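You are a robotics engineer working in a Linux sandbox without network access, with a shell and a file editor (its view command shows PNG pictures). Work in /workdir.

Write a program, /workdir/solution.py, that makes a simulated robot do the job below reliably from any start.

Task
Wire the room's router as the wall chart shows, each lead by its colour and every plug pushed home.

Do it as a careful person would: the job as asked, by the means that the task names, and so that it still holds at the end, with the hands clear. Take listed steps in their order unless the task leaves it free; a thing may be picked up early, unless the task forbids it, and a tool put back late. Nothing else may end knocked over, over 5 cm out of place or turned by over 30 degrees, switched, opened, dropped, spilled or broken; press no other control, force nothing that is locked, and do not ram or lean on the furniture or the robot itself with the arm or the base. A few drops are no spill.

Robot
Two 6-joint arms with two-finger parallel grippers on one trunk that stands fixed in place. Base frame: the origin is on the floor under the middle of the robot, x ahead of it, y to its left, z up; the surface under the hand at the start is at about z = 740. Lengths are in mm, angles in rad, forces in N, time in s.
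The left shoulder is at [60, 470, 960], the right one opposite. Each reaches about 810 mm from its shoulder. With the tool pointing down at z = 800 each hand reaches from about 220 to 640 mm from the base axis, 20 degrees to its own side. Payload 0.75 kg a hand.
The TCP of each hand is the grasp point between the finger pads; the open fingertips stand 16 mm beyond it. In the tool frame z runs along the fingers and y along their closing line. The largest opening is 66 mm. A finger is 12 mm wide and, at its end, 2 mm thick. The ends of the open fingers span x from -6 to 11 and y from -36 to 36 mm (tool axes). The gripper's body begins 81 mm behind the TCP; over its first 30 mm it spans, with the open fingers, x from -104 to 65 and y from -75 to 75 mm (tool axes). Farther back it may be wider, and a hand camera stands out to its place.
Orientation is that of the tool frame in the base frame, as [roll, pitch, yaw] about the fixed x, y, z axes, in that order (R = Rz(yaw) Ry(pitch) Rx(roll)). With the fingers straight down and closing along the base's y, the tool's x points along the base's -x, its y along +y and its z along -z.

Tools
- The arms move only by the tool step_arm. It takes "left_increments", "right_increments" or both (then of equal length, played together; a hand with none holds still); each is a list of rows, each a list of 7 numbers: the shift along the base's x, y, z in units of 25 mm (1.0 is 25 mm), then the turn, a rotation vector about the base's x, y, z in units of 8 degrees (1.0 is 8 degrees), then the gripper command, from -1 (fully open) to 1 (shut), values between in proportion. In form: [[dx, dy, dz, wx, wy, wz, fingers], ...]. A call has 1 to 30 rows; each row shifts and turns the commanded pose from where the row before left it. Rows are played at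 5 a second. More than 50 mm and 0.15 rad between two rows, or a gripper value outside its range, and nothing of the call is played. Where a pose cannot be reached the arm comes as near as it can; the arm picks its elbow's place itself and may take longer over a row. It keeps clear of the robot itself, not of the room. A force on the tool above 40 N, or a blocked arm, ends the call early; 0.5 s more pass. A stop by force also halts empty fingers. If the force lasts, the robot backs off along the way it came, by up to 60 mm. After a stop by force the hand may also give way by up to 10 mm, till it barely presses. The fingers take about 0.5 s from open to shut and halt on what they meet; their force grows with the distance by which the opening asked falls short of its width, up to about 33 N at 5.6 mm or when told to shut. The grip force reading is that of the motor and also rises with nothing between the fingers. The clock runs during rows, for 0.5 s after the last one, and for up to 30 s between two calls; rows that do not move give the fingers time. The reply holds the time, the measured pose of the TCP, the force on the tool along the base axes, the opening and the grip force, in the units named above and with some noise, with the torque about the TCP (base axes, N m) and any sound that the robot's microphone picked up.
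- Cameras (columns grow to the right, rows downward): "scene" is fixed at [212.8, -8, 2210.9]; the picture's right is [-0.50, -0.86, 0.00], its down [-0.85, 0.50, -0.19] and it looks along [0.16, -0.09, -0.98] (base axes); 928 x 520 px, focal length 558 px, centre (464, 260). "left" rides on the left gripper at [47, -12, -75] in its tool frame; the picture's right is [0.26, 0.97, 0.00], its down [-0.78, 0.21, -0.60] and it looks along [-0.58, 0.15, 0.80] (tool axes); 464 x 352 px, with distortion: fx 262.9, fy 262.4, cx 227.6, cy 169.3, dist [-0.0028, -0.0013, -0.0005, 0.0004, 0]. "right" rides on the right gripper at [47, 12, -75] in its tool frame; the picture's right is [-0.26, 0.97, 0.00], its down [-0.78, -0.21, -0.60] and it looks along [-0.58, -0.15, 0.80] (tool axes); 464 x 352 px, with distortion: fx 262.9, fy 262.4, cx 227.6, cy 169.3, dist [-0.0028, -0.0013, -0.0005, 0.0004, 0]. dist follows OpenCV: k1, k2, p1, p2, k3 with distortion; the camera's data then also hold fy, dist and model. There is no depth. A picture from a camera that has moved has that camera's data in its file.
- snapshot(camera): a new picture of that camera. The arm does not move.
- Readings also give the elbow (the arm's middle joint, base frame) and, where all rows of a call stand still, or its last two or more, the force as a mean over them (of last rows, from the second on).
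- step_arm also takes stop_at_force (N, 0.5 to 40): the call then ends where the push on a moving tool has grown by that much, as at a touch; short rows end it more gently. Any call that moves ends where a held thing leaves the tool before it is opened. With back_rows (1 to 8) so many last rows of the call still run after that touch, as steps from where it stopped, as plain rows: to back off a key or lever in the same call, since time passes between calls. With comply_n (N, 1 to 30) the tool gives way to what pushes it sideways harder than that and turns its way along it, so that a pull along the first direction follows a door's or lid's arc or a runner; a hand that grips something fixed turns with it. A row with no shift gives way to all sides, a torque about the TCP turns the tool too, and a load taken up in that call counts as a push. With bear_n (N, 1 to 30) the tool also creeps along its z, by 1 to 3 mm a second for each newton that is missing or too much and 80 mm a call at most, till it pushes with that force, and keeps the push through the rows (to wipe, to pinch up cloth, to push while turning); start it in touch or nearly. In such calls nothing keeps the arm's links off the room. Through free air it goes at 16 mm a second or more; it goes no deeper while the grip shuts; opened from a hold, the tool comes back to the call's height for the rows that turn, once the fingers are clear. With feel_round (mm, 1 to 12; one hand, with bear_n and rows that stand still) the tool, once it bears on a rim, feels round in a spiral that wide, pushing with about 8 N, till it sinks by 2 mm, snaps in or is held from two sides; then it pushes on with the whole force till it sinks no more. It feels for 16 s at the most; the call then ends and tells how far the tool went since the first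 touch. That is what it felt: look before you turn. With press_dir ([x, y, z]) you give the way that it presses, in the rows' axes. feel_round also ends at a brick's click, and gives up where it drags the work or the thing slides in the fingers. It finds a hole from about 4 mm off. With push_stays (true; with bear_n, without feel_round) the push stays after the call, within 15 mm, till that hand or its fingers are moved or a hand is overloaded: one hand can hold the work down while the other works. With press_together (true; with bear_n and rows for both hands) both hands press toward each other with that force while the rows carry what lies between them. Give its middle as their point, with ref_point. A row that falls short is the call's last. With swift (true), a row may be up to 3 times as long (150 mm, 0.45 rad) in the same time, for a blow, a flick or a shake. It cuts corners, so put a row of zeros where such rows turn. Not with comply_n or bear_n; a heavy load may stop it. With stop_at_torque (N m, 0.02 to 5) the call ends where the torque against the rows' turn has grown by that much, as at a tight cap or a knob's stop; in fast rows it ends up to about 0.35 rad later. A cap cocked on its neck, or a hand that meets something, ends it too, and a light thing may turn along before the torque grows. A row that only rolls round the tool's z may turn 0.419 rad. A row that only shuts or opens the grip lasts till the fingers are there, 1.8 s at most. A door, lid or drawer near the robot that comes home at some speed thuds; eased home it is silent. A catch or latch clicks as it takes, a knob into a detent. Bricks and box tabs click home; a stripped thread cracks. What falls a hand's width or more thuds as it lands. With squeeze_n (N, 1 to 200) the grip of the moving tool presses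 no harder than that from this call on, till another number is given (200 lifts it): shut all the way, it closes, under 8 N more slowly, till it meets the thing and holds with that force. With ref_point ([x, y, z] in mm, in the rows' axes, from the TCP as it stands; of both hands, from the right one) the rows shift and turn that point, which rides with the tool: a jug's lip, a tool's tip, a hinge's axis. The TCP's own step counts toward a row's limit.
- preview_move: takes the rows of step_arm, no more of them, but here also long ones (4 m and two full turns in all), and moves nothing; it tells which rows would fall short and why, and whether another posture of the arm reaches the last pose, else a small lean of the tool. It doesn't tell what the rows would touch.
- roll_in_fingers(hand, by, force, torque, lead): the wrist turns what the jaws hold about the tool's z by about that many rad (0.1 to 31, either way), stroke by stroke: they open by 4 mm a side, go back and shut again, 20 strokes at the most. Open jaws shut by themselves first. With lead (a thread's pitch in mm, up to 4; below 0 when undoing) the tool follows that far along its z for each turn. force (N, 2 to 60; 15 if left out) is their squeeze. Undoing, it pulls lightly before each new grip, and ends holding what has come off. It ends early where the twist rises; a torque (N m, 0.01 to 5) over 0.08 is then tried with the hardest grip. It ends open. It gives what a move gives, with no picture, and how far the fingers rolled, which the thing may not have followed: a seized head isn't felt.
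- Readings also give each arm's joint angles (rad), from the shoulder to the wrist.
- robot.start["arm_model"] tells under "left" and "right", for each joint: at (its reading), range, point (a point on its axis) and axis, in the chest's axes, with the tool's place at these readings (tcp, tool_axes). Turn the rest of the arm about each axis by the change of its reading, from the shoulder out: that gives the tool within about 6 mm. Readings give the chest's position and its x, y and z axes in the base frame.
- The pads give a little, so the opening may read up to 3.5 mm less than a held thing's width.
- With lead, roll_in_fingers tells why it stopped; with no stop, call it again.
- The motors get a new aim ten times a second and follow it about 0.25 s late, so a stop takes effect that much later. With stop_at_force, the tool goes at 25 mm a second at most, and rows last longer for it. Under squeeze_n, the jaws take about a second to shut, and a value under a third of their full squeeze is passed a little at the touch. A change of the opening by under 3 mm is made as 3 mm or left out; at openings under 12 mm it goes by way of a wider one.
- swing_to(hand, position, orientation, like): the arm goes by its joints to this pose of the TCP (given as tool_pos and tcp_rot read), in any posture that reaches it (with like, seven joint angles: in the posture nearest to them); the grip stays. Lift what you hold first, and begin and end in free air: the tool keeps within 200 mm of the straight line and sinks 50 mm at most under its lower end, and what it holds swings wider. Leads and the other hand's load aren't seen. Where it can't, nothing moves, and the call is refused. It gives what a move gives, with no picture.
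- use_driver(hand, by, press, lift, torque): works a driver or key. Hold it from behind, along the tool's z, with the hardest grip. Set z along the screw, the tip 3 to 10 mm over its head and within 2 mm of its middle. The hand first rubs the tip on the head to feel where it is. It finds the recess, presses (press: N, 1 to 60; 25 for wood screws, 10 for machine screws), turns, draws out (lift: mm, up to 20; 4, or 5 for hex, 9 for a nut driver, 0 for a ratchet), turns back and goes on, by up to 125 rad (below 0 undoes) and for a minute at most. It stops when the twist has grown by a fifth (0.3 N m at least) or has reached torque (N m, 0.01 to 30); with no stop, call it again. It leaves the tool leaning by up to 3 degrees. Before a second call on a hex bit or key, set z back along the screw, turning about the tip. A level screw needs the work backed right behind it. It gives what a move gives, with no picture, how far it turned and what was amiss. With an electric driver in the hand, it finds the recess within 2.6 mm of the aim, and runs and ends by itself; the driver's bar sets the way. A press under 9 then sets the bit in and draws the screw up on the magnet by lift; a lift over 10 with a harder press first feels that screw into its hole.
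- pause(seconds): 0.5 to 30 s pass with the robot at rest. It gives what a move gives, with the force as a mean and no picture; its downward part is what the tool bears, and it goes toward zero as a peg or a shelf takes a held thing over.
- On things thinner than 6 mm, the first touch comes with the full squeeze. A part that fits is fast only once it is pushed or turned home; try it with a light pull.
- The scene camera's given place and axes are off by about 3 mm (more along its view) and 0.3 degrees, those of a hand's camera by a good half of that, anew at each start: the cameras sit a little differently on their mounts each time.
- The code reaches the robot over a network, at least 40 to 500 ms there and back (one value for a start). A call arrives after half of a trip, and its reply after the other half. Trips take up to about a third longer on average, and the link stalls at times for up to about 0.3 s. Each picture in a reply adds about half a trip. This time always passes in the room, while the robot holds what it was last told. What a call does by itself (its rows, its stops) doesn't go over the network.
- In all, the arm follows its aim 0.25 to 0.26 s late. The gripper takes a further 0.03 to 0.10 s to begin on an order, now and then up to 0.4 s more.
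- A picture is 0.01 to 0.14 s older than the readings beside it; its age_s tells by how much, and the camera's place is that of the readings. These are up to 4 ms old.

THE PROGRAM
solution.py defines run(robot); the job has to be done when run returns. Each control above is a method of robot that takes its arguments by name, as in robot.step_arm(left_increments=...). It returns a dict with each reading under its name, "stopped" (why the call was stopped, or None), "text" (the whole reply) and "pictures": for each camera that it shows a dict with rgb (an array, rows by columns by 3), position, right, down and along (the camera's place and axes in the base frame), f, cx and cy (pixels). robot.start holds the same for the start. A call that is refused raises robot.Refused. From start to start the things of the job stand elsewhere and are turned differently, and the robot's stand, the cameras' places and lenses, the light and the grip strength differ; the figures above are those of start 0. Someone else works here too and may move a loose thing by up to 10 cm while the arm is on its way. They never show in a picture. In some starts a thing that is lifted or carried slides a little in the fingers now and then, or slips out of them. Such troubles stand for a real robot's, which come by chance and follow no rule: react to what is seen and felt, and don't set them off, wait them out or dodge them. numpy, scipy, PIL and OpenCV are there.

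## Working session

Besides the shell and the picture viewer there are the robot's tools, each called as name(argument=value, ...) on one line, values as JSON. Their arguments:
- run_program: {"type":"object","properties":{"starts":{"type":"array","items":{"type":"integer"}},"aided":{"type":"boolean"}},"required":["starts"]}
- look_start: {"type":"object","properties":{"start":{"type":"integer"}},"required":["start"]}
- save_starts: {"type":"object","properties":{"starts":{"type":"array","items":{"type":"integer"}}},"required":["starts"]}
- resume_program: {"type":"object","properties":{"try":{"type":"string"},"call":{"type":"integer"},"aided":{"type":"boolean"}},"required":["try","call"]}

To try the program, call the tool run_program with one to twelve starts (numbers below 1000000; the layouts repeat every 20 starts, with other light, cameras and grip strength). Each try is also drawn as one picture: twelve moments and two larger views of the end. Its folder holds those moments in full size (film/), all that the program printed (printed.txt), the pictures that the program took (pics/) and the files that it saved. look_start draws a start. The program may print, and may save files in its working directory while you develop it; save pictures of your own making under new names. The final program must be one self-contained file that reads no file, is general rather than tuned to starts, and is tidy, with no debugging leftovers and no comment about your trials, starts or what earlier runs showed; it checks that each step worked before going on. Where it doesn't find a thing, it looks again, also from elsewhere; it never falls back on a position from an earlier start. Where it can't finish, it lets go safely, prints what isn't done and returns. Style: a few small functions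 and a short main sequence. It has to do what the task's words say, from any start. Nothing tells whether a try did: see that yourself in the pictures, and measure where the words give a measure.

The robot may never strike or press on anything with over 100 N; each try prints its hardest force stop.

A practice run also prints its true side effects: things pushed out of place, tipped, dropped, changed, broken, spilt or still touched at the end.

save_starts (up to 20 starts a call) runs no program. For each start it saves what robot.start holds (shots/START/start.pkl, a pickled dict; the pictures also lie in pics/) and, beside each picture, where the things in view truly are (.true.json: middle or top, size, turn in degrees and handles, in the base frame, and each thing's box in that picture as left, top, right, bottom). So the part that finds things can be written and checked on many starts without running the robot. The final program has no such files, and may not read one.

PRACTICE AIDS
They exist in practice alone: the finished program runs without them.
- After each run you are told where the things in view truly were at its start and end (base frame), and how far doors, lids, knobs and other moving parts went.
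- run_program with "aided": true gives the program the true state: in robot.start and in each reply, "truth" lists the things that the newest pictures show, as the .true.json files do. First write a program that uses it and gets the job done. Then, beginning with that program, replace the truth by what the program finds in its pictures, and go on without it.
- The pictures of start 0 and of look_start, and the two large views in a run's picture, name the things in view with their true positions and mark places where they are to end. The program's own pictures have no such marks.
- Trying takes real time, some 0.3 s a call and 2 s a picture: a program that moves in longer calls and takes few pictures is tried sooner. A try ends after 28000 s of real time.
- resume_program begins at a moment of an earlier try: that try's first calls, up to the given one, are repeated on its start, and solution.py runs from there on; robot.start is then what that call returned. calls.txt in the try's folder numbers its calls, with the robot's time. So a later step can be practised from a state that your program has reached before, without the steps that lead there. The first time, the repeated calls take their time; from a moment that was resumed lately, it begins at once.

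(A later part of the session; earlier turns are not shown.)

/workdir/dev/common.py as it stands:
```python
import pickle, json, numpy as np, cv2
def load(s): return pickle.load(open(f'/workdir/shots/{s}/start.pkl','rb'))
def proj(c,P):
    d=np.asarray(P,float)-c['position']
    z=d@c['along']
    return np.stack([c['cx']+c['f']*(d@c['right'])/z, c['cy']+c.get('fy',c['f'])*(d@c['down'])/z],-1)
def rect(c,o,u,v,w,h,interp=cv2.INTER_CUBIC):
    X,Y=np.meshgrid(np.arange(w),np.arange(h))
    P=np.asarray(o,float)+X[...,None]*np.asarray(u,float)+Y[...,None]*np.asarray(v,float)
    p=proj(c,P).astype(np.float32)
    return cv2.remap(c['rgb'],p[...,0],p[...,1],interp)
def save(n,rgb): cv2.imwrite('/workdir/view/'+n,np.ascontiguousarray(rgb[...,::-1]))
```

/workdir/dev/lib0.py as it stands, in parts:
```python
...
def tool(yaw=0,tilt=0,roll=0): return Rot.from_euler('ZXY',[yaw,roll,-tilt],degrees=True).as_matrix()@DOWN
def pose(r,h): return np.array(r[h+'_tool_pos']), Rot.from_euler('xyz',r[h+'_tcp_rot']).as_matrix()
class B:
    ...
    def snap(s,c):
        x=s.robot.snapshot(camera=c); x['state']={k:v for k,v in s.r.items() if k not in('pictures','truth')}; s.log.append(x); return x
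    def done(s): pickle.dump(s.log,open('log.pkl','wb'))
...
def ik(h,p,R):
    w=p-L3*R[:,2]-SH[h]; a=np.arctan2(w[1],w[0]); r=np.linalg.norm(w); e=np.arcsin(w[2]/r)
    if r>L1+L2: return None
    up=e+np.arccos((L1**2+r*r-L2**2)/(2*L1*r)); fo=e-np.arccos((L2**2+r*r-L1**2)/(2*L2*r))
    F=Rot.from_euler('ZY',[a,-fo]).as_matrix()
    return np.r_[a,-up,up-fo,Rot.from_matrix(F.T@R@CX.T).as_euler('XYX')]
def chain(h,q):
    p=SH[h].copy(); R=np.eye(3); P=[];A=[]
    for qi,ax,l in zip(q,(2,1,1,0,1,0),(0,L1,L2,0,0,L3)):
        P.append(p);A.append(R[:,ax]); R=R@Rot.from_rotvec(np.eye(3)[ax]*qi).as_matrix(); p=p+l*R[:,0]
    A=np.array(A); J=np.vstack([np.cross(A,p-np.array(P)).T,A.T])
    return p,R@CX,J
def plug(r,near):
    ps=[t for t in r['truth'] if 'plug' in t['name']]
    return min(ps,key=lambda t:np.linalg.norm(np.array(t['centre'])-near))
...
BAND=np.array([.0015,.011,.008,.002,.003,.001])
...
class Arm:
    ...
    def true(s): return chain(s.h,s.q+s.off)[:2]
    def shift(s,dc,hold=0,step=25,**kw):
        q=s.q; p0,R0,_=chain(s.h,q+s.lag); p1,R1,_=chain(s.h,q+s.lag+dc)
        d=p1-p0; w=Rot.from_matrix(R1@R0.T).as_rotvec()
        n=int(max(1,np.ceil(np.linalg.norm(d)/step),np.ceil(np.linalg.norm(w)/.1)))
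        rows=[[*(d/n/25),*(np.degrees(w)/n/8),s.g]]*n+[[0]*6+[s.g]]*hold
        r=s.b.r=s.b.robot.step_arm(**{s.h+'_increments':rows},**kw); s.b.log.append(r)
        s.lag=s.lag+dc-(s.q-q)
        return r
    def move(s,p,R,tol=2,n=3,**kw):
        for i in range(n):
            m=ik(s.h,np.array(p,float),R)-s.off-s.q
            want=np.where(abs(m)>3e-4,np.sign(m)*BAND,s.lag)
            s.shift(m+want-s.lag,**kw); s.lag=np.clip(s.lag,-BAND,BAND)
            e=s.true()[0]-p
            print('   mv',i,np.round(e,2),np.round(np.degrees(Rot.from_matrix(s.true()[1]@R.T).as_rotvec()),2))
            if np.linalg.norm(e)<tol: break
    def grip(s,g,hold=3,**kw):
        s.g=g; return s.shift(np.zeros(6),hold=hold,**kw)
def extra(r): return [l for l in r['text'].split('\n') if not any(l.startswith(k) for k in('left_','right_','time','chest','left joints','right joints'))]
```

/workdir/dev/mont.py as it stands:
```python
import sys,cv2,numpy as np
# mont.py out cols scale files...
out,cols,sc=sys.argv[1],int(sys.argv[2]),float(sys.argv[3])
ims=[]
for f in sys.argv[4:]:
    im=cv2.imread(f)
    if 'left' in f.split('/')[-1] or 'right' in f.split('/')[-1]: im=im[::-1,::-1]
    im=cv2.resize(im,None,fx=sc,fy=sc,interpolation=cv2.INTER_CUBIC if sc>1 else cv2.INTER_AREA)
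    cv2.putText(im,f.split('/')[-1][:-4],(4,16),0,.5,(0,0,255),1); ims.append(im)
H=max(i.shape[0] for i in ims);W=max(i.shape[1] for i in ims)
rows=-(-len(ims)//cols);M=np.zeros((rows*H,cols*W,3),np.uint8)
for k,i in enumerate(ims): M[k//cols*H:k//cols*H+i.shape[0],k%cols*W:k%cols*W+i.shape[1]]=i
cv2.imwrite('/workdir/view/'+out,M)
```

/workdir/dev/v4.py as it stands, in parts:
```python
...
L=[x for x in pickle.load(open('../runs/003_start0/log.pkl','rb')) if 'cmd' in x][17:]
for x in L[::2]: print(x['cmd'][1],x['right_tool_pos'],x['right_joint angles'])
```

```bash
cd /workdir/dev; cat > f3.py <<'E'
from lib0 import *
np.set_printoptions(precision=1,suppress=True,linewidth=200)
L=[x for x in pickle.load(open('../runs/003_start0/log.pkl','rb')) if 'cmd' in x][17:]
h='right'
o=np.array([12,45,-13.5])
pq=None
for r in L[:48]:
    q=ik(h,*pose(r,h)); qc=ik(h,r['cmd'][1]+o,r['cmd'][2])
    if pq is not None: print(r['cmd'][1],'dc',(qc-pc)[:3]*1000,'dq',(q-pq)[:3]*1000,'lag',(qc-q)*1000)
    pq,pc=q,qc
E
python3 f3.py
```

```text
[ 472. -200.  810.] dc [-3.1  3.5 -7.1] dq [  0.2   3.4 -10.3] lag [ -7.7  11.3   4.2  -9.1 -18.5  12. ]
[ 474. -200.  810.] dc [-3.1  3.6 -7.1] dq [-3.6  4.9 -8.8] lag [ -7.2   9.9   5.9  -9.8 -17.5  14.9]
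[ 476. -200.  810.] dc [-3.1  3.6 -7.2] dq [-3.4  2.2 -4.3] lag [ -6.9  11.3   3.1  -8.3 -16.3  13.5]
[ 478. -200.  810.] dc [-3.   3.6 -7.2] dq [ -3.2   7.6 -10.2] lag [ -6.7   7.4   6.   -7.3 -15.5  12.4]
[ 480. -200.  810.] dc [-3.   3.6 -7.3] dq [-4.1  2.8 -7.7] lag [ -5.6   8.2   6.5  -8.6 -16.   14.8]
[ 482. -200.  810.] dc [-3.   3.7 -7.3] dq [-2.2  5.3 -8.3] lag [ -6.4   6.6   7.4  -7.7 -15.8  13.1]
[ 480. -200.  810.] dc [ 3.  -3.7  7.3] dq [-0.3  0.7 -1.5] lag [ -3.1   2.2  16.2 -12.7 -17.7  21.7]
[ 478. -200.  810.] dc [ 3.  -3.6  7.3] dq [ 0.5  0.7 -1.1] lag [ -0.6  -2.2  24.6 -16.3 -21.   24. ]
[ 476. -200.  810.] dc [ 3.  -3.6  7.2] dq [ 2.5 -0.1 11.5] lag [ -0.   -5.7  20.3 -11.5 -21.2  19.5]
[ 474. -200.  810.] dc [ 3.1 -3.6  7.2] dq [4.6 0.7 4.7] lag [ -1.6 -10.   22.8 -15.2 -24.   21.5]
[ 472. -200.  810.] dc [ 3.1 -3.6  7.1] dq [ 4.2 -0.5  8.6] lag [ -2.7 -13.   21.3 -11.3 -24.2  17.5]
[ 470. -200.  810.] dc [ 3.1 -3.5  7.1] dq [ 2.  -0.8 10.5] lag [ -1.6 -15.8  17.9 -11.5 -22.8  16.6]
[ 468. -200.  810.] dc [ 3.1 -3.5  7. ] dq [ 4.1 -0.8  6.6] lag [ -2.5 -18.5  18.4 -10.5 -23.2  16.7]
[ 466. -200.  810.] dc [ 3.1 -3.5  7. ] dq [2.9 0.2 2.3] lag [ -2.3 -22.2  23.  -15.4 -23.9  22.2]
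[ 464. -200.  810.] dc [ 3.2 -3.5  6.9] dq [ 3.4 -3.3  6.3] lag [ -2.6 -22.3  23.7 -15.2 -26.3  22.1]
[ 462. -200.  810.] dc [ 3.2 -3.5  6.9] dq [ 1.2 -5.4  9.5] lag [ -0.6 -20.4  21.1 -17.9 -23.   25.9]
[ 460. -200.  810.] dc [ 3.2 -3.4  6.8] dq [ 3.9 -1.8  5.9] lag [ -1.3 -22.   22.  -17.2 -23.8  22.6]
[ 458. -200.  810.] dc [ 3.2 -3.4  6.8] dq [ 2.9 -4.4  8.9] lag [ -1.  -21.   20.  -14.2 -23.4  21.8]
[ 460. -200.  810.] dc [-3.2  3.4 -6.8] dq [ 0.6 -1.4  1.9] lag [ -4.7 -16.2  11.3  -6.5 -20.9  10.6]
[ 462. -200.  810.] dc [-3.2  3.4 -6.8] dq [-1.  -0.5 -0.9] lag [ -6.9 -12.4   5.3  -7.3 -20.4  11.3]
[ 464. -200.  810.] dc [-3.2  3.5 -6.9] dq [-2.7 -0.1 -7.9] lag [ -7.4  -8.8   6.4  -8.  -19.6  11.3]
[ 466. -200.  810.] dc [-3.2  3.5 -6.9] dq [-2.9 -0.5 -5.8] lag [ -7.6  -4.8   5.2  -7.8 -19.5  11.9]
[ 468. -200.  810.] dc [-3.1  3.5 -7. ] dq [-3.2 -1.2 -6.6] lag [ -7.5  -0.1   4.8  -6.4 -14.2  13.2]
[ 470. -200.  810.] dc [-3.1  3.5 -7. ] dq [-3.1  0.7 -7.2] lag [ -7.5   2.7   5.   -9.  -16.5  14.7]
[ 470. -198.  810.] dc [ 3.2  3.5 -6.9] dq [ 0.3  0.5 -9.4] lag [ -4.6   5.7   7.5  -8.8 -16.4  15.4]
[ 470. -196.  810.] dc [ 3.1  3.5 -7. ] dq [-0.4  0.1 -4.5] lag [ -1.1   9.1   5.   -9.3 -13.7  18.3]
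[ 470. -194.  810.] dc [ 3.1  3.5 -7. ] dq [  4.9   5.1 -10. ] lag [ -2.9   7.6   7.9  -7.7 -16.9  13.3]
[ 470. -192.  810.] dc [ 3.1  3.5 -7.1] dq [ 1.9  3.3 -5.7] lag [ -1.7   7.8   6.5  -6.6 -15.9  12.2]
[ 470. -190.  810.] dc [ 3.1  3.6 -7.1] dq [ 1.9  3.  -5.5] lag [ -0.5   8.4   4.9  -8.6 -16.   14.5]
[ 470. -188.  810.] dc [ 3.1  3.6 -7.2] dq [ 2.4  4.4 -9.5] lag [  0.2   7.6   7.2  -8.4 -16.7  13.7]
[ 470. -190.  810.] dc [-3.1 -3.6  7.2] dq [-0.3  0.8 -0.7] lag [ -2.6   3.2  15.1 -11.4 -19.7  16.8]
[ 470. -192.  810.] dc [-3.1 -3.6  7.1] dq [-0.1 -0.   3.6] lag [ -5.6  -0.3  18.6 -13.8 -22.7  17.9]
[ 470. -194.  810.] dc [-3.1 -3.5  7.1] dq [-2.4  0.5  4.6] lag [ -6.3  -4.4  21.1 -13.  -24.4  15.2]
[ 470. -196.  810.] dc [-3.1 -3.5  7. ] dq [-3.3 -0.3  7.6] lag [ -6.1  -7.6  20.6 -12.4 -23.4  16.2]
[ 470. -198.  810.] dc [-3.1 -3.5  7. ] dq [-2.2  0.1  6.5] lag [ -7.1 -11.1  21.  -13.4 -24.7  17.7]
[ 470. -200.  810.] dc [-3.2 -3.5  6.9] dq [-1.3 -1.3  9.2] lag [ -9.  -13.3  18.8 -11.7 -24.1  15.7]
[ 470. -202.  810.] dc [-3.2 -3.4  6.9] dq [-3.3  0.1  8.8] lag [ -8.9 -16.9  16.8  -9.9 -24.5  14.2]
[ 470. -204.  810.] dc [-3.2 -3.4  6.8] dq [-6.2 -0.2  0.8] lag [ -5.9 -20.1  22.9 -18.2 -26.5  22.2]
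[ 470. -206.  810.] dc [-3.2 -3.4  6.8] dq [-2.9 -3.2 10.4] lag [ -6.3 -20.3  19.2 -12.5 -23.9  18.4]
[ 470. -208.  810.] dc [-3.2 -3.4  6.7] dq [-1.6 -1.8  2.7] lag [ -7.9 -21.9  23.3 -14.3 -27.5  17.6]
[ 470. -210.  810.] dc [-3.3 -3.4  6.7] dq [-3.5 -3.6  5.4] lag [ -7.6 -21.7  24.5 -16.7 -27.1  19.6]
[ 470. -212.  810.] dc [-3.3 -3.3  6.6] dq [-4.7 -4.5 11.2] lag [ -6.3 -20.6  19.9 -13.8 -23.3  19.8]
[ 470. -210.  810.] dc [ 3.3  3.3 -6.6] dq [-0.3 -0.6  0.7] lag [ -2.6 -16.7  12.6 -11.5 -18.   19.7]
[ 470. -208.  810.] dc [ 3.3  3.4 -6.7] dq [ 0.  -0.1 -0.7] lag [  0.6 -13.2   6.6  -9.5 -14.5  20. ]
[ 470. -206.  810.] dc [ 3.2  3.4 -6.7] dq [ 2.4 -0.9 -5.1] lag [  1.4  -9.    5.   -8.3 -12.9  17.9]
[ 470. -204.  810.] dc [ 3.2  3.4 -6.8] dq [ 3.7 -0.5 -5. ] lag [  0.9  -5.1   3.2  -7.6 -12.2  17.5]
[ 470. -202.  810.] dc [ 3.2  3.4 -6.8] dq [ 4.8  1.2 -8.3] lag [ -0.6  -2.9   4.6  -4.2 -13.7  14.5]
```

View /workdir/view/m.png

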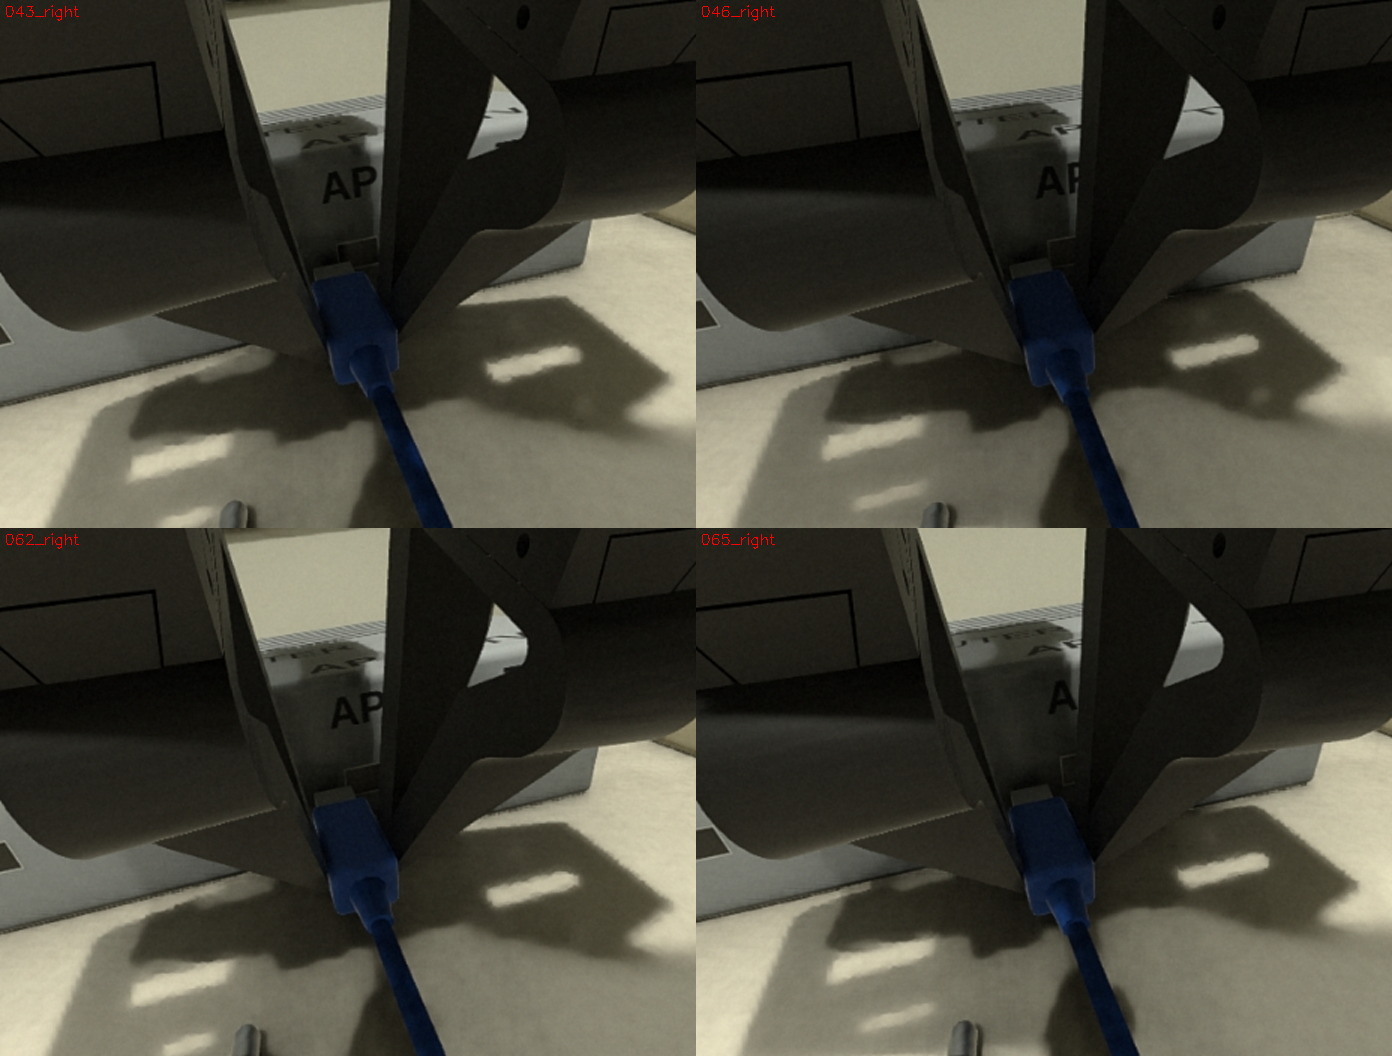

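```bash
cd /workdir/dev
cat >> common.py <<'E'
from lib0 import *
OFF={(0,'right'):[-.74,.24,-.96,.48,2.7,-4.59],(0,'left'):[.17,.47,-.63,.44,1.48,1.54],(4,'right'):[.94,-.27,.64,-2.11,-1.4,2.28],(4,'left'):[.12,-.41,.44,-1.1,-1.22,-3.43],(12,'right'):[-.81,.04,-.23,1.19,1.1,-1.3],(12,'left'):[.5,-.75,.53,-1.86,-.91,.84]}
def truecam(x,off):
    h,c=list(x['pictures'].items())[0]; p,R=pose(x['state'],h); P,Q,_=chain(h,ik(h,p,R)+np.radians(off)); D=Q@R.T
    return dict(c,position=P+D@(c['position']-p),right=D@c['right'],down=D@c['down'],along=D@c['along'])
E
cat > v8.py <<'E'
from common import *
np.set_printoptions(precision=4,suppress=True,linewidth=200)
L=[x for x in pickle.load(open('../runs/003_start0/log.pkl','rb')) if x['pictures']]
for x in L[::2]:
    h,c=list(x['pictures'].items())[0]; p,R=pose(x['state'],h)
    print(h,R.T@(c['position']-p),R.T@c['right'],R.T@c['along'])
print(np.array([x['right_tool_pos'] for x in pickle.load(open('../runs/003_start0/log.pkl','rb')) if 'cmd' in x][17:36]).T)
ims=[]
for k,y in [(2,345),(4,215),(7,28),(8,84),(9,28),(10,-28),(11,-84),(13,-215),(14,-360)]:
    c=truecam(L[k],OFF[0,list(L[k]['pictures'])[0]]); y-=162
    im=rect(c,[525,y+50,810],[0,-.25,0],[0,0,-.25],400,320)
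    im=(255*(im/255.)**.6).astype(np.uint8)
    for z in range(740,810,10): cv2.line(im,(0,(810-z)*4),(10,(810-z)*4),(255,0,0),1); cv2.putText(im,str(z),(12,(810-z)*4+4),0,.4,(255,0,0),1)
    cv2.line(im,(200,0),(200,20),(255,0,0),1); cv2.circle(im,(200,(810-768)*4),1,(255,0,0),-1)
    ims.append(im)
save('m.png',np.vstack([np.hstack(ims[i:i+3]) for i in (0,3,6)]))
E
python3 v8.py
```

```text
left [ 46.378  -12.7362 -75.3178] [0.253  0.9675 0.0008] [-0.5791  0.1508  0.8012]
left [ 45.6933 -13.0556 -75.3695] [0.2558 0.9668 0.0013] [-0.5761  0.1513  0.8032]
left [ 45.6674 -13.0266 -75.0459] [0.2548 0.9669 0.0014] [-0.5764  0.1507  0.8031]
right [ 47.0127  12.3604 -75.9405] [-0.257   0.9664  0.0008] [-0.5761 -0.1539  0.8027]
right [ 46.7783  12.3892 -75.8306] [-0.259   0.9658  0.0017] [-0.5771 -0.1562  0.8017]
right [ 47.1527  11.9221 -76.0213] [-0.2566  0.9664  0.0003] [-0.5772 -0.1536  0.8019]
right [ 47.4107  12.2094 -76.1698] [-0.2561  0.9666  0.0005] [-0.577  -0.1533  0.8022]
right [ 47.2226  12.0551 -76.199 ] [-0.2584  0.966   0.0004] [-0.5772 -0.1548  0.8018]
[[ 480.9  482.3  484.7  486.4  488.9  491.3  493.2  493.5  493.5  490.6  487.8  485.1  482.3  479.9  478.3  476.3  474.4  472.3  470.3]
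 [-154.1 -152.7 -152.4 -152.9 -152.5 -152.8 -152.4 -152.3 -152.3 -154.2 -153.8 -154.2 -155.6 -155.5 -154.8 -155.  -155.6 -155.4 -156. ]
 [ 801.9  802.7  802.5  802.5  801.4  801.9  801.4  801.4  801.3  798.4  796.6  794.8  792.4  791.2  790.4  790.5  790.7  790.2  790.3]]
```

View /workdir/view/m.png

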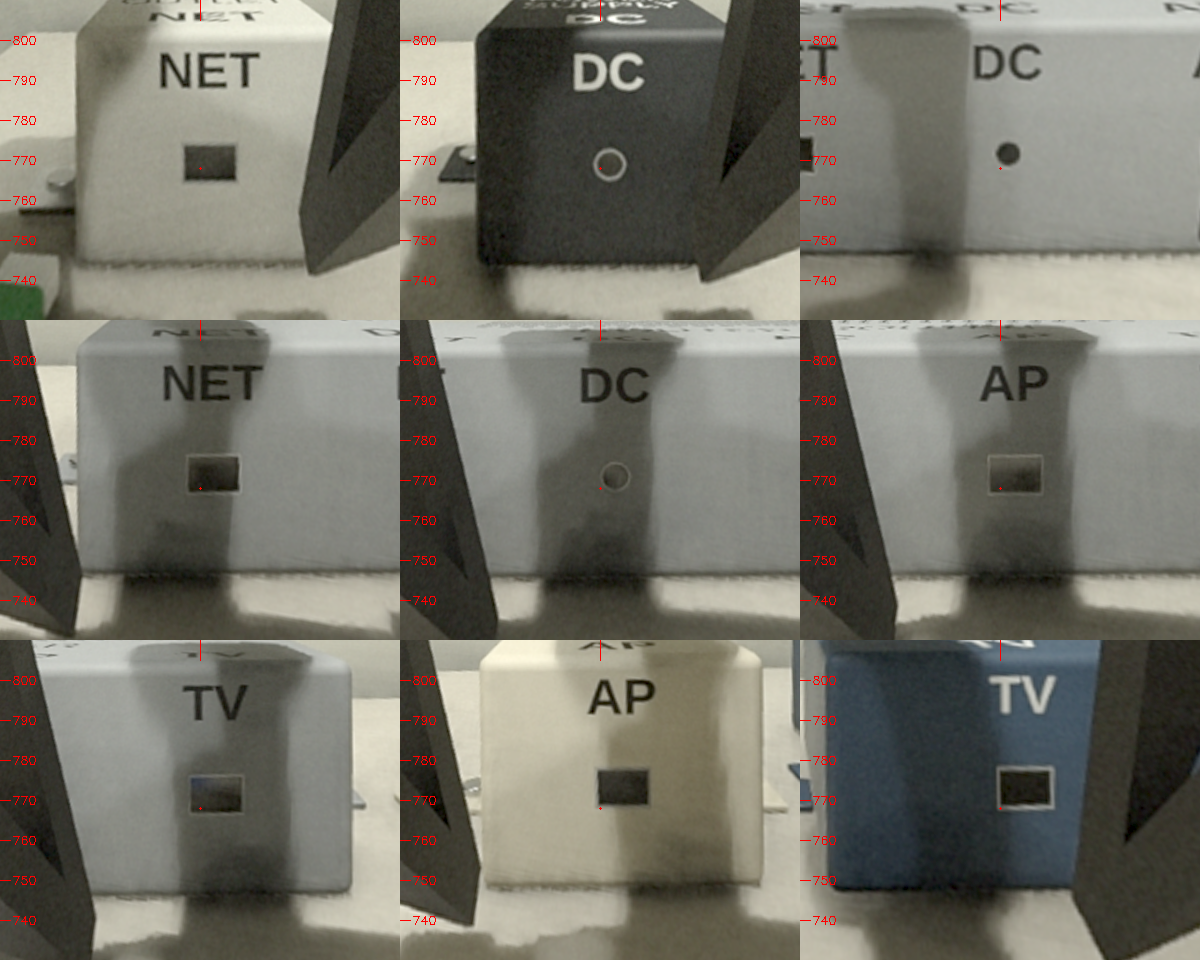

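```bash
cd /workdir; cat dev/lib0.py > solution.py; cat >> solution.py <<'E'
def run(robot):
    b=B(robot); snap=b.snap
    h='right'; P=np.array([480,-183,764.])
    A=Arm(b,h,[-.74,.24,-.96,.48,2.7,-4.59]); A.g=1; A.lag=BAND*[-1,1,-1,0,0,0]
    T=tool(0,25,0); o=np.array([7.2,0,-14]); snap(h)
    G=np.array([525-26.5,-193,767])-o
    for dy,dz in [(0,0),(0,1.5),(0,-1.5),(-1.5,0),(1.5,0),(-1.5,1.5),(-1.5,-1.5),(1.5,1.5),(1.5,-1.5),(0,3),(0,-3),(-3,0),(3,0)]:
        g=G+[0,dy,dz]
        A.move(g-[24,0,0],T,n=1); A.move(g-[12,0,0],T,n=1,step=4);
        for x in (8,5,2): 
            A.shift(ik(h,g-[x,0,0],T)-A.off-A.q,step=2)
        print('TRY',dy,dz,np.round(A.true()[0]-G,2),end='')
        if dy==dz==0: snap(h)
        q=A.q; dc=ik(h,g+[5,0,0],T)-A.off-q
        r=A.shift(dc,step=2); print('  ->',np.round(A.true()[0]-G,1),r['right_ft_force'],plug(r,P)['centre'],extra(r))
        A.shift(-dc*2.2)
    b.done()
E
```

```text
(no output)
```

resume_program(try="006_start0", call=29, aided=true)

```text
start 0: the program ran to its end; ended at 130 s after 93 calls; force stops 0; side effects: net blue lead a is still touched; picture: runs/008_start0/film.png
truly, at the start (base frame, mm): blue lead middle [310.0, -274.0, 744.0]; blue plug middle [447.0, -223.0, 747.0], turned -88.0 degrees; blue plug middle [419.0, -339.0, 747.0], turned -92.0 degrees; black lead middle [329.0, -70.0, 743.0]; black plug middle [457.0, -27.0, 747.0], turned -98.0 degrees; black plug middle [441.0, -146.0, 747.0], turned -98.0 degrees; green lead middle [362.0, 180.0, 743.0]; green plug middle [492.0, 225.0, 747.0], turned -97.0 degrees; green plug middle [478.0, 106.0, 747.0], turned -97.0 degrees; yellow lead middle [282.0, -398.0, 744.0]; yellow plug middle [405.0, -387.0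, 747.0], turned -116.0 degrees; yellow plug middle [388.0, -503.0, 747.0], turned -115.0 degrees
truly, at the end (base frame, mm): blue lead middle [336.0, -255.0, 746.0]; blue plug middle [490.0, -193.0, 755.0], turned -90.0 degrees; blue plug middle [421.0, -341.0, 747.0], turned -91.0 degrees; black lead middle [329.0, -70.0, 743.0]; black plug middle [457.0, -27.0, 747.0], turned -98.0 degrees; black plug middle [441.0, -146.0, 747.0], turned -98.0 degrees; green lead middle [362.0, 180.0, 743.0]; green plug middle [492.0, 225.0, 747.0], turned -97.0 degrees; green plug middle [478.0, 106.0, 747.0], turned -97.0 degrees; yellow lead middle [285.0, -395.0, 744.0]; yellow plug middle [405.0, -386.0, 748.0], turned -120.0 degrees; yellow plug middle [388.0, -503.0, 747.0], turned -115.0 degrees
   mv 0 [-2.19  1.42 -3.14] [-0.48  0.82  0.13]
   mv 0 [0.01 0.38 3.17] [ 0.26 -0.43 -0.4 ]
TRY 0 0 [-1.86  0.05 -0.24]  -> [ 2.7 -0.3  0.5] [-11.9, -7.3, 6.2] [501.0, -193.0, 767.0] []
   mv 0 [-0.67  0.17 -2.74] [-0.4   0.53  0.17]
   mv 0 [0.24 0.36 3.56] [ 0.24 -0.65  0.  ]
TRY 0 1.5 [-1.76 -0.51  1.35]  -> [ 2.3 -0.   0.8] [-7.5, -4.7, 2.2] [501.0, -193.0, 768.0] []
   mv 0 [-0.05 -2.6  -4.33] [-0.26  0.46 -0.28]
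   mv 0 [0.82 1.59 3.98] [ 0.63 -0.43  0.19]
TRY 0 -1.5 [-1.74 -0.2  -0.98]  -> [ 1.1  0.5 -2. ] [-12.8, -6.5, 6.8] [499.0, -192.0, 765.0] []
   mv 0 [-1.48 -1.37 -3.3 ] [-0.63  0.45  0.18]
   mv 0 [1.85 1.88 3.31] [ 0.38 -0.39  0.06]
TRY -1.5 0 [-2.46 -1.19  0.33]  -> [ 3.7 -0.3  0.3] [-7.8, -4.3, 5.2] [502.0, -193.0, 768.0] []
   mv 0 [-1.88  0.82 -2.26] [-0.45  0.17 -0.14]
   mv 0 [1.63 1.17 3.61] [ 0.51 -0.59  0.19]
TRY 1.5 0 [-1.62  1.98 -0.42]  -> [ 0.3  3.1 -1.7] [-7.9, -3.1, 2.8] [498.0, -189.0, 766.0] []
   mv 0 [-0.56 -2.65 -4.36] [-0.4   0.58  0.28]
   mv 0 [0.54 2.42 4.2 ] [ 0.63 -0.43 -0.21]
TRY -1.5 1.5 [-1.83 -2.49  0.5 ]  -> [ 3.1 -0.4  1.1] [-8.8, -6.1, 3.3] [501.0, -193.0, 768.0] []
   mv 0 [-0.32 -0.82 -2.67] [-0.65  0.25 -0.06]
   mv 0 [-0.52  1.77  2.74] [ 0.26 -0.42  0.23]
TRY -1.5 -1.5 [-2.41 -1.67 -2.14]  -> [ 1.  -0.7 -1.7] [-9.6, -5.0, 4.2] [499.0, -193.0, 765.0] []
   mv 0 [-1.04 -0.82 -3.56] [-0.14  0.55  0.01]
   mv 0 [1.29 0.49 3.1 ] [ 0.52 -0.53  0.14]
TRY 1.5 1.5 [-1.55  2.2   1.43]  -> [ 0.2  3.4 -0.4] [-9.2, -4.5, 3.3] [498.0, -189.0, 767.0] []
   mv 0 [-0.57 -1.08 -2.27] [-0.63  0.38 -0.17]
   mv 0 [0.18 1.78 2.83] [ 0.52 -0.44 -0.04]
TRY 1.5 -1.5 [-1.89  1.28 -1.27]  -> [ 0.1  3.9 -4.6] [-8.5, -5.6, 3.4] [499.0, -189.0, 762.0] []
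   mv 0 [-0.21  0.14 -2.93] [-0.17  0.25 -0.12]
   mv 0 [1.02 0.82 4.47] [ 0.63 -0.51  0.25]
TRY 0 3 [-3.   -0.06  3.23]  -> [ 2.9 -0.2  2. ] [-7.4, -3.9, 2.9] [501.0, -193.0, 769.0] []
   mv 0 [ 0.08 -2.92 -5.08] [-0.73  0.49  0.01]
   mv 0 [0.6  2.4  4.72] [ 0.43 -0.3  -0.03]
TRY 0 -3 [-1.75  0.11 -2.85]  -> [ 0.3  2.1 -5.7] [-9.6, -4.2, 2.1] [498.0, -190.0, 761.0] []
   mv 0 [-1.52 -1.3  -3.89] [-0.43  0.35 -0.25]
   mv 0 [0.32 2.48 4.33] [ 0.41 -0.53  0.08]
TRY -3 0 [-2.33 -2.98 -0.3 ]  -> [ 2.7 -0.2  0.7] [-9.2, -5.1, 4.4] [501.0, -193.0, 768.0] []
   mv 0 [ 0.34 -3.04 -3.58] [-0.29  0.58  0.34]
   mv 0 [-0.35  3.06  3.42] [ 0.45 -0.17 -0.08]
TRY 3 0 [-1.63  3.15 -0.72]  -> [ 0.3  5.3 -2.8] [-8.7, -5.1, 1.8] [499.0, -187.0, 764.0] []
```

```bash
cd /workdir; d=$(ls -d runs/*/ | tail -1); grep TRY $d/printed.txt
```

```text
TRY 0 0 [-1.86  0.05 -0.24]  -> [ 2.7 -0.3  0.5] [-11.9, -7.3, 6.2] [501.0, -193.0, 767.0] []
TRY 0 1.5 [-1.76 -0.51  1.35]  -> [ 2.3 -0.   0.8] [-7.5, -4.7, 2.2] [501.0, -193.0, 768.0] []
TRY 0 -1.5 [-1.74 -0.2  -0.98]  -> [ 1.1  0.5 -2. ] [-12.8, -6.5, 6.8] [499.0, -192.0, 765.0] []
TRY -1.5 0 [-2.46 -1.19  0.33]  -> [ 3.7 -0.3  0.3] [-7.8, -4.3, 5.2] [502.0, -193.0, 768.0] []
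TRY 1.5 0 [-1.62  1.98 -0.42]  -> [ 0.3  3.1 -1.7] [-7.9, -3.1, 2.8] [498.0, -189.0, 766.0] []
TRY -1.5 1.5 [-1.83 -2.49  0.5 ]  -> [ 3.1 -0.4  1.1] [-8.8, -6.1, 3.3] [501.0, -193.0, 768.0] []
TRY -1.5 -1.5 [-2.41 -1.67 -2.14]  -> [ 1.  -0.7 -1.7] [-9.6, -5.0, 4.2] [499.0, -193.0, 765.0] []
TRY 1.5 1.5 [-1.55  2.2   1.43]  -> [ 0.2  3.4 -0.4] [-9.2, -4.5, 3.3] [498.0, -189.0, 767.0] []
TRY 1.5 -1.5 [-1.89  1.28 -1.27]  -> [ 0.1  3.9 -4.6] [-8.5, -5.6, 3.4] [499.0, -189.0, 762.0] []
TRY 0 3 [-3.   -0.06  3.23]  -> [ 2.9 -0.2  2. ] [-7.4, -3.9, 2.9] [501.0, -193.0, 769.0] []
TRY 0 -3 [-1.75  0.11 -2.85]  -> [ 0.3  2.1 -5.7] [-9.6, -4.2, 2.1] [498.0, -190.0, 761.0] []
TRY -3 0 [-2.33 -2.98 -0.3 ]  -> [ 2.7 -0.2  0.7] [-9.2, -5.1, 4.4] [501.0, -193.0, 768.0] []
TRY 3 0 [-1.63  3.15 -0.72]  -> [ 0.3  5.3 -2.8] [-8.7, -5.1, 1.8] [499.0, -187.0, 764.0] []
```

```bash
cd /workdir
cat dev/lib0.py > solution.py; cat >> solution.py <<'E'
K=np.array([78,350,300,62,150,12.])
def run(robot):
    b=B(robot); snap=b.snap
    h='right'; P=np.array([480,-183,764.])
    A=Arm(b,h,[-.74,.24,-.96,.48,2.7,-4.59]); A.g=1; A.lag=BAND*[-1,1,-1,0,0,0]
    T=tool(0,25,0); o=np.array([7.2,0,-14]); snap(h)
    G=np.array([525-26.5,-193.3,768])-o
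    g=G
    A.move(g-[24,0,0],T,n=1); A.move(g-[12,0,0],T,n=1,step=4);
    for x in (8,5,2): 
        A.shift(ik(h,g-[x,0,0],T)-A.off-A.q,step=2)
    print('TRY',np.round(A.true()[0]-G,2)); snap(h)
    A.shift(ik(h,g+[1,0,0],T)-A.off-A.q,step=2)
    x=A.true()[0][0]; F=0
    for k in range(22):
        J=chain(h,A.q)[2]; J[:3]/=1000
        w=np.r_[1,0,0,np.cross((o+[26,0,0])/1000,[1,0,0])]
        C=J.T@w/K; Jx=np.linalg.solve(J,np.r_[.001,0,0,0,0,0])
        dx=A.true()[0][0]-x; x+=dx
        if k==0: print('mm/N',J@C*1000)
        c=(J@C)[0]*1000
        dc=C*2.5+dx*(Jx-C/c)
        r=A.shift(dc); print(k,np.round(A.true()[0]-G,1),r['right_ft_force'],r['right_ft_torque'],plug(r,P)['centre'],plug(r,P)['tilt'],plug(r,P)['yaw'],extra(r),r['stopped'])
        if r['right_ft_force'][0]<-33: break
    snap(h)
    for k in range(16):
        r=A.shift(-C*4); print('pull',np.round(A.true()[0]-G,1),r['right_ft_force'],plug(r,P)['centre'],extra(r),r['stopped'])
        if r['right_ft_force'][0]>14: break
    A.shift(C*10)
    A.grip(0); r=b.r;print(plug(r,P)); snap(h)
    A.move(G+[-30,0,10],T,n=1);A.grip(-1); r=snap(h); print(plug(r,P))
    b.done()
E
```

```text
(no output)
```

resume_program(try="006_start0", call=29, aided=true)

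```text
start 0: the program ran to its end; ended at 65 s after 45 calls; force stops 0; side effects: none; picture: runs/009_start0/film.png
truly, at the start (base frame, mm): blue lead middle [310.0, -274.0, 744.0]; blue plug middle [447.0, -223.0, 747.0], turned -88.0 degrees; blue plug middle [419.0, -339.0, 747.0], turned -92.0 degrees; black lead middle [329.0, -70.0, 743.0]; black plug middle [457.0, -27.0, 747.0], turned -98.0 degrees; black plug middle [441.0, -146.0, 747.0], turned -98.0 degrees; green lead middle [362.0, 180.0, 743.0]; green plug middle [492.0, 225.0, 747.0], turned -97.0 degrees; green plug middle [478.0, 106.0, 747.0], turned -97.0 degrees; yellow lead middle [282.0, -398.0, 744.0]; yellow plug middle [405.0, -387.0, 747.0], turned -116.0 degrees; yellow plug middle [388.0, -503.0, 747.0], turned -115.0 degrees
truly, at the end (base frame, mm): blue lead middle [325.0, -251.0, 744.0]; blue plug middle [469.0, -173.0, 747.0], turned -82.0 degrees; blue plug middle [420.0, -340.0, 747.0], turned -90.0 degrees; black lead middle [322.0, -68.0, 743.0]; black plug middle [457.0, -27.0, 747.0], turned -98.0 degrees; black plug middle [428.0, -131.0, 747.0], turned -88.0 degrees; green lead middle [362.0, 180.0, 743.0]; green plug middle [492.0, 225.0, 747.0], turned -97.0 degrees; green plug middle [478.0, 106.0, 747.0], turned -97.0 degrees; yellow lead middle [284.0, -395.0, 744.0]; yellow plug middle [405.0, -386.0, 748.0], turned -119.0 degrees; yellow plug middle [388.0, -503.0, 747.0], turned -115.0 degrees
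93.0, 768.0] 91 -90.0 [] None
4 [ 7.6 -1.2 -0.3] [-14.0, -3.4, 2.3] [0.06, 0.0, 0.06] [506.0, -193.0, 768.0] 91 -90.0 [] None
5 [ 8.3 -1.  -0.3] [-17.1, -4.6, 3.5] [0.13, 0.05, -0.01] [507.0, -193.0, 768.0] 91 -90.0 [] None
6 [ 9.2 -0.9 -0.3] [-19.7, -5.1, 4.5] [0.04, 0.01, 0.01] [507.0, -193.0, 768.0] 91 -90.0 [] None
7 [12.9 -1.5  0. ] [-14.3, -2.5, 0.6] [-0.15, 0.23, 0.0] [511.0, -193.0, 768.0] 91 -90.0 ['heard: snap'] None
8 [13.5 -1.5 -0.2] [-21.9, -5.9, 4.8] [-0.01, 0.03, 0.0] [512.0, -193.0, 768.0] 91 -90.0 [] None
9 [13.4 -1.6 -0.2] [-23.7, -5.2, 4.0] [0.11, 0.16, 0.01] [512.0, -193.0, 768.0] 91 -90.0 [] None
10 [13.7 -1.6 -0.2] [-29.3, -6.6, 5.7] [0.04, 0.28, -0.06] [512.0, -193.0, 768.0] 90 -90.0 [] None
11 [13.7 -1.6 -0.3] [-29.4, -6.7, 6.0] [-0.01, 0.15, -0.03] [512.0, -193.0, 768.0] 90 -90.0 [] None
12 [13.8 -1.7 -0.3] [-33.0, -6.7, 6.3] [-0.08, 0.2, 0.02] [512.0, -193.0, 768.0] 90 -90.0 [] None
13 [13.9 -1.8  0. ] [-33.3, -5.7, 5.8] [0.02, 0.42, -0.1] [512.0, -193.0, 768.0] 90 -90.0 [] None
pull [14.  -1.5 -0.1] [-31.3, -6.2, 6.8] [512.0, -193.0, 768.0] [] None
pull [14.  -1.4 -0.2] [-26.2, -6.2, 7.7] [512.0, -193.0, 768.0] [] None
pull [14.  -1.2 -0.3] [-22.3, -3.9, 7.9] [512.0, -193.0, 768.0] [] None
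pull [13.9 -0.9 -0.4] [-17.6, -2.8, 8.6] [512.0, -193.0, 768.0] [] None
pull [13.8 -0.7 -0.5] [-16.2, -5.1, 7.7] [512.0, -193.0, 768.0] [] None
pull [13.7 -0.4 -0.5] [-9.5, -2.5, 7.4] [512.0, -193.0, 768.0] [] None
pull [13.7 -0.2 -0.6] [-6.7, -2.4, 9.2] [512.0, -193.0, 767.0] [] None
pull [13.5 -0.1 -0.8] [-2.1, -2.5, 8.4] [512.0, -193.0, 767.0] [] None
pull [13.3  0.2 -0.8] [3.2, -3.4, 8.1] [511.0, -193.0, 768.0] [] None
pull [13.1  0.4 -0.8] [7.7, -1.9, 7.5] [511.0, -193.0, 767.0] [] None
pull [12.9  0.6 -0.8] [9.4, -1.9, 4.5] [511.0, -193.0, 767.0] [] None
pull [12.5  0.9 -1. ] [9.7, -2.3, 6.3] [511.0, -193.0, 767.0] [] None
pull [11.9  1.4 -1.1] [12.6, -2.2, 8.3] [510.0, -192.0, 767.0] [] None
pull [10.6  1.8 -1.7] [13.6, -3.3, 8.0] [509.0, -192.0, 767.0] [] None
pull [-16.2  19.5 -12.4] [0.9, 0.1, -0.1] [481.0, -174.0, 757.0] ['heard: pop'] None
pull [-39.8  43.5 -16.1] [1.4, 0.5, 2.0] [458.0, -150.0, 753.0] [] None
{'name': 'blue plug', 'centre': [469.0, -164.0, 747.0], 'size': [16.0, 14.0, 53.0], 'yaw': -80.0, 'tilt': 90, 'foot_top_z': [740.0, 754.0]}
   mv 0 [-0.21 -3.16 -2.52] [ 0.08  0.11 -0.11]
{'name': 'blue plug', 'centre': [469.0, -173.0, 747.0], 'size': [16.0, 14.0, 53.0], 'yaw': -82.0, 'tilt': 90, 'foot_top_z': [740.0, 754.0]}
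```

```bash
cd /workdir; d=$(ls -d runs/*/ | tail -1); head -22 $d/printed.txt | cut -c1-200; python3 dev/mont.py m.png 2 1.5 $(ls $d/pics/*right.png | tail -4)
```

```text
   mv 0 [-2.33  0.48 -2.99] [-0.61  0.58 -0.05]
   mv 0 [-0.15  2.03  3.1 ] [ 0.44 -0.28  0.21]
TRY [-3.07 -0.08 -0.85]
mm/N [ 1.5701399  -1.23538365  0.59088935  0.59286747 -1.98747167 -2.50561885]
0 [ 1.8  0.1 -0.3] [-7.6, -3.4, 4.4] [-0.21, -0.03, -0.09] [500.0, -192.0, 768.0] 90 -90.0 [] None
1 [ 3.4 -0.2  0.1] [-9.2, -4.0, 0.2] [0.12, 0.0, 0.04] [502.0, -193.0, 768.0] 91 -90.0 [] None
2 [ 4.4 -0.5 -0.4] [-9.1, -3.0, 2.3] [-0.12, 0.21, -0.11] [503.0, -193.0, 768.0] 91 -90.0 [] None
3 [ 6.2 -0.9 -0. ] [-9.5, -1.8, 0.5] [-0.16, 0.13, 0.02] [505.0, -193.0, 768.0] 91 -90.0 [] None
4 [ 7.6 -1.2 -0.3] [-14.0, -3.4, 2.3] [0.06, 0.0, 0.06] [506.0, -193.0, 768.0] 91 -90.0 [] None
5 [ 8.3 -1.  -0.3] [-17.1, -4.6, 3.5] [0.13, 0.05, -0.01] [507.0, -193.0, 768.0] 91 -90.0 [] None
6 [ 9.2 -0.9 -0.3] [-19.7, -5.1, 4.5] [0.04, 0.01, 0.01] [507.0, -193.0, 768.0] 91 -90.0 [] None
7 [12.9 -1.5  0. ] [-14.3, -2.5, 0.6] [-0.15, 0.23, 0.0] [511.0, -193.0, 768.0] 91 -90.0 ['heard: snap'] None
8 [13.5 -1.5 -0.2] [-21.9, -5.9, 4.8] [-0.01, 0.03, 0.0] [512.0, -193.0, 768.0] 91 -90.0 [] None
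9 [13.4 -1.6 -0.2] [-23.7, -5.2, 4.0] [0.11, 0.16, 0.01] [512.0, -193.0, 768.0] 91 -90.0 [] None
10 [13.7 -1.6 -0.2] [-29.3, -6.6, 5.7] [0.04, 0.28, -0.06] [512.0, -193.0, 768.0] 90 -90.0 [] None
11 [13.7 -1.6 -0.3] [-29.4, -6.7, 6.0] [-0.01, 0.15, -0.03] [512.0, -193.0, 768.0] 90 -90.0 [] None
12 [13.8 -1.7 -0.3] [-33.0, -6.7, 6.3] [-0.08, 0.2, 0.02] [512.0, -193.0, 768.0] 90 -90.0 [] None
13 [13.9 -1.8  0. ] [-33.3, -5.7, 5.8] [0.02, 0.42, -0.1] [512.0, -193.0, 768.0] 90 -90.0 [] None
pull [14.  -1.5 -0.1] [-31.3, -6.2, 6.8] [512.0, -193.0, 768.0] [] None
pull [14.  -1.4 -0.2] [-26.2, -6.2, 7.7] [512.0, -193.0, 768.0] [] None
pull [14.  -1.2 -0.3] [-22.3, -3.9, 7.9] [512.0, -193.0, 768.0] [] None
pull [13.9 -0.9 -0.4] [-17.6, -2.8, 8.6] [512.0, -193.0, 768.0] [] None
```

View /workdir/view/m.png

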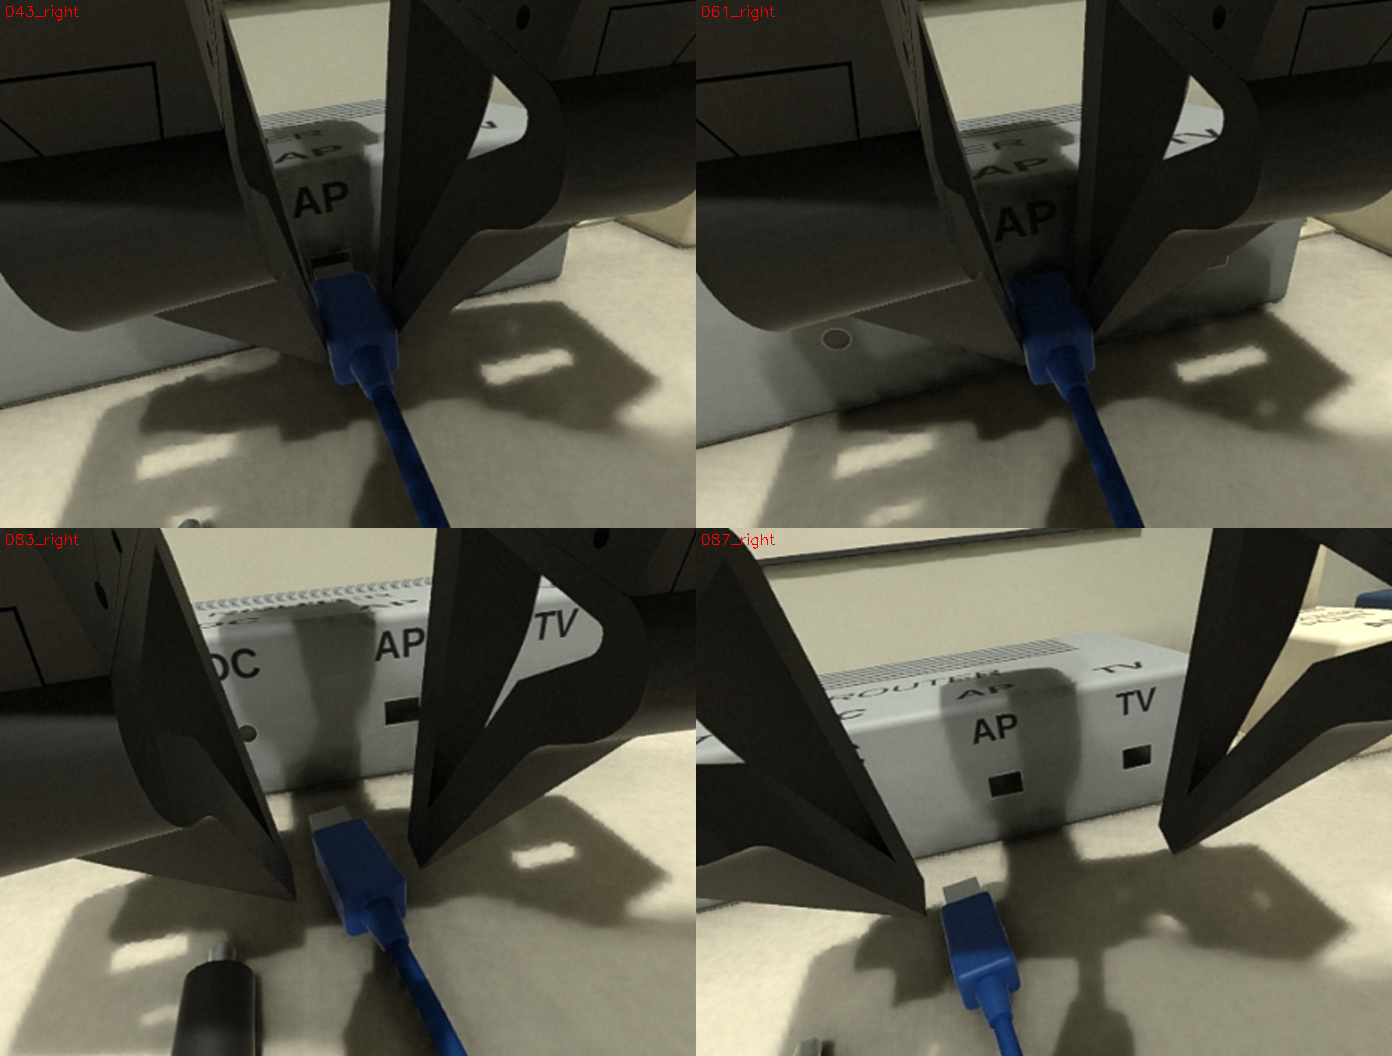

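```bash
cd /workdir
cat dev/lib0.py > solution.py; cat >> solution.py <<'E'
def run(robot):
    b=B(robot)
    def go(h,p,R):
        assert ik(h,np.array(p,float),R) is not None
        b.go(h,p,R,hold=1,quiet=True); b.snap(h)
    b.go('left',[380,330,960],tool(0,0),quiet=True); b.go('right',[380,-330,960],tool(0,0),quiet=True)
    for h,s in (('left',1),('right',-1)):
        go(h,[390,s*400,930],tool(0,-10)); go(h,[390,s*230,930],tool(0,-10)); go(h,[380,s*60,920],tool(0,-5,-s*10))
        go(h,[420,s*60,1000],tool(0,35))
        go(h,[400,s*60,850],tool(0,20))
        go(h,[450,s*20-20,815],tool(0,30))
        go(h,[450,s*160-40,815],tool(0,20))
        go(h,[400,s*260-40,850],tool(0,5))
        go(h,[450,s*350-40,815],tool(0,12))
        b.go(h,[380,s*330,960],tool(0,0),quiet=True)
    print([l for r in b.log for l in extra(r) if l!='taken'])
    b.done()
E
```

```text
(no output)
```

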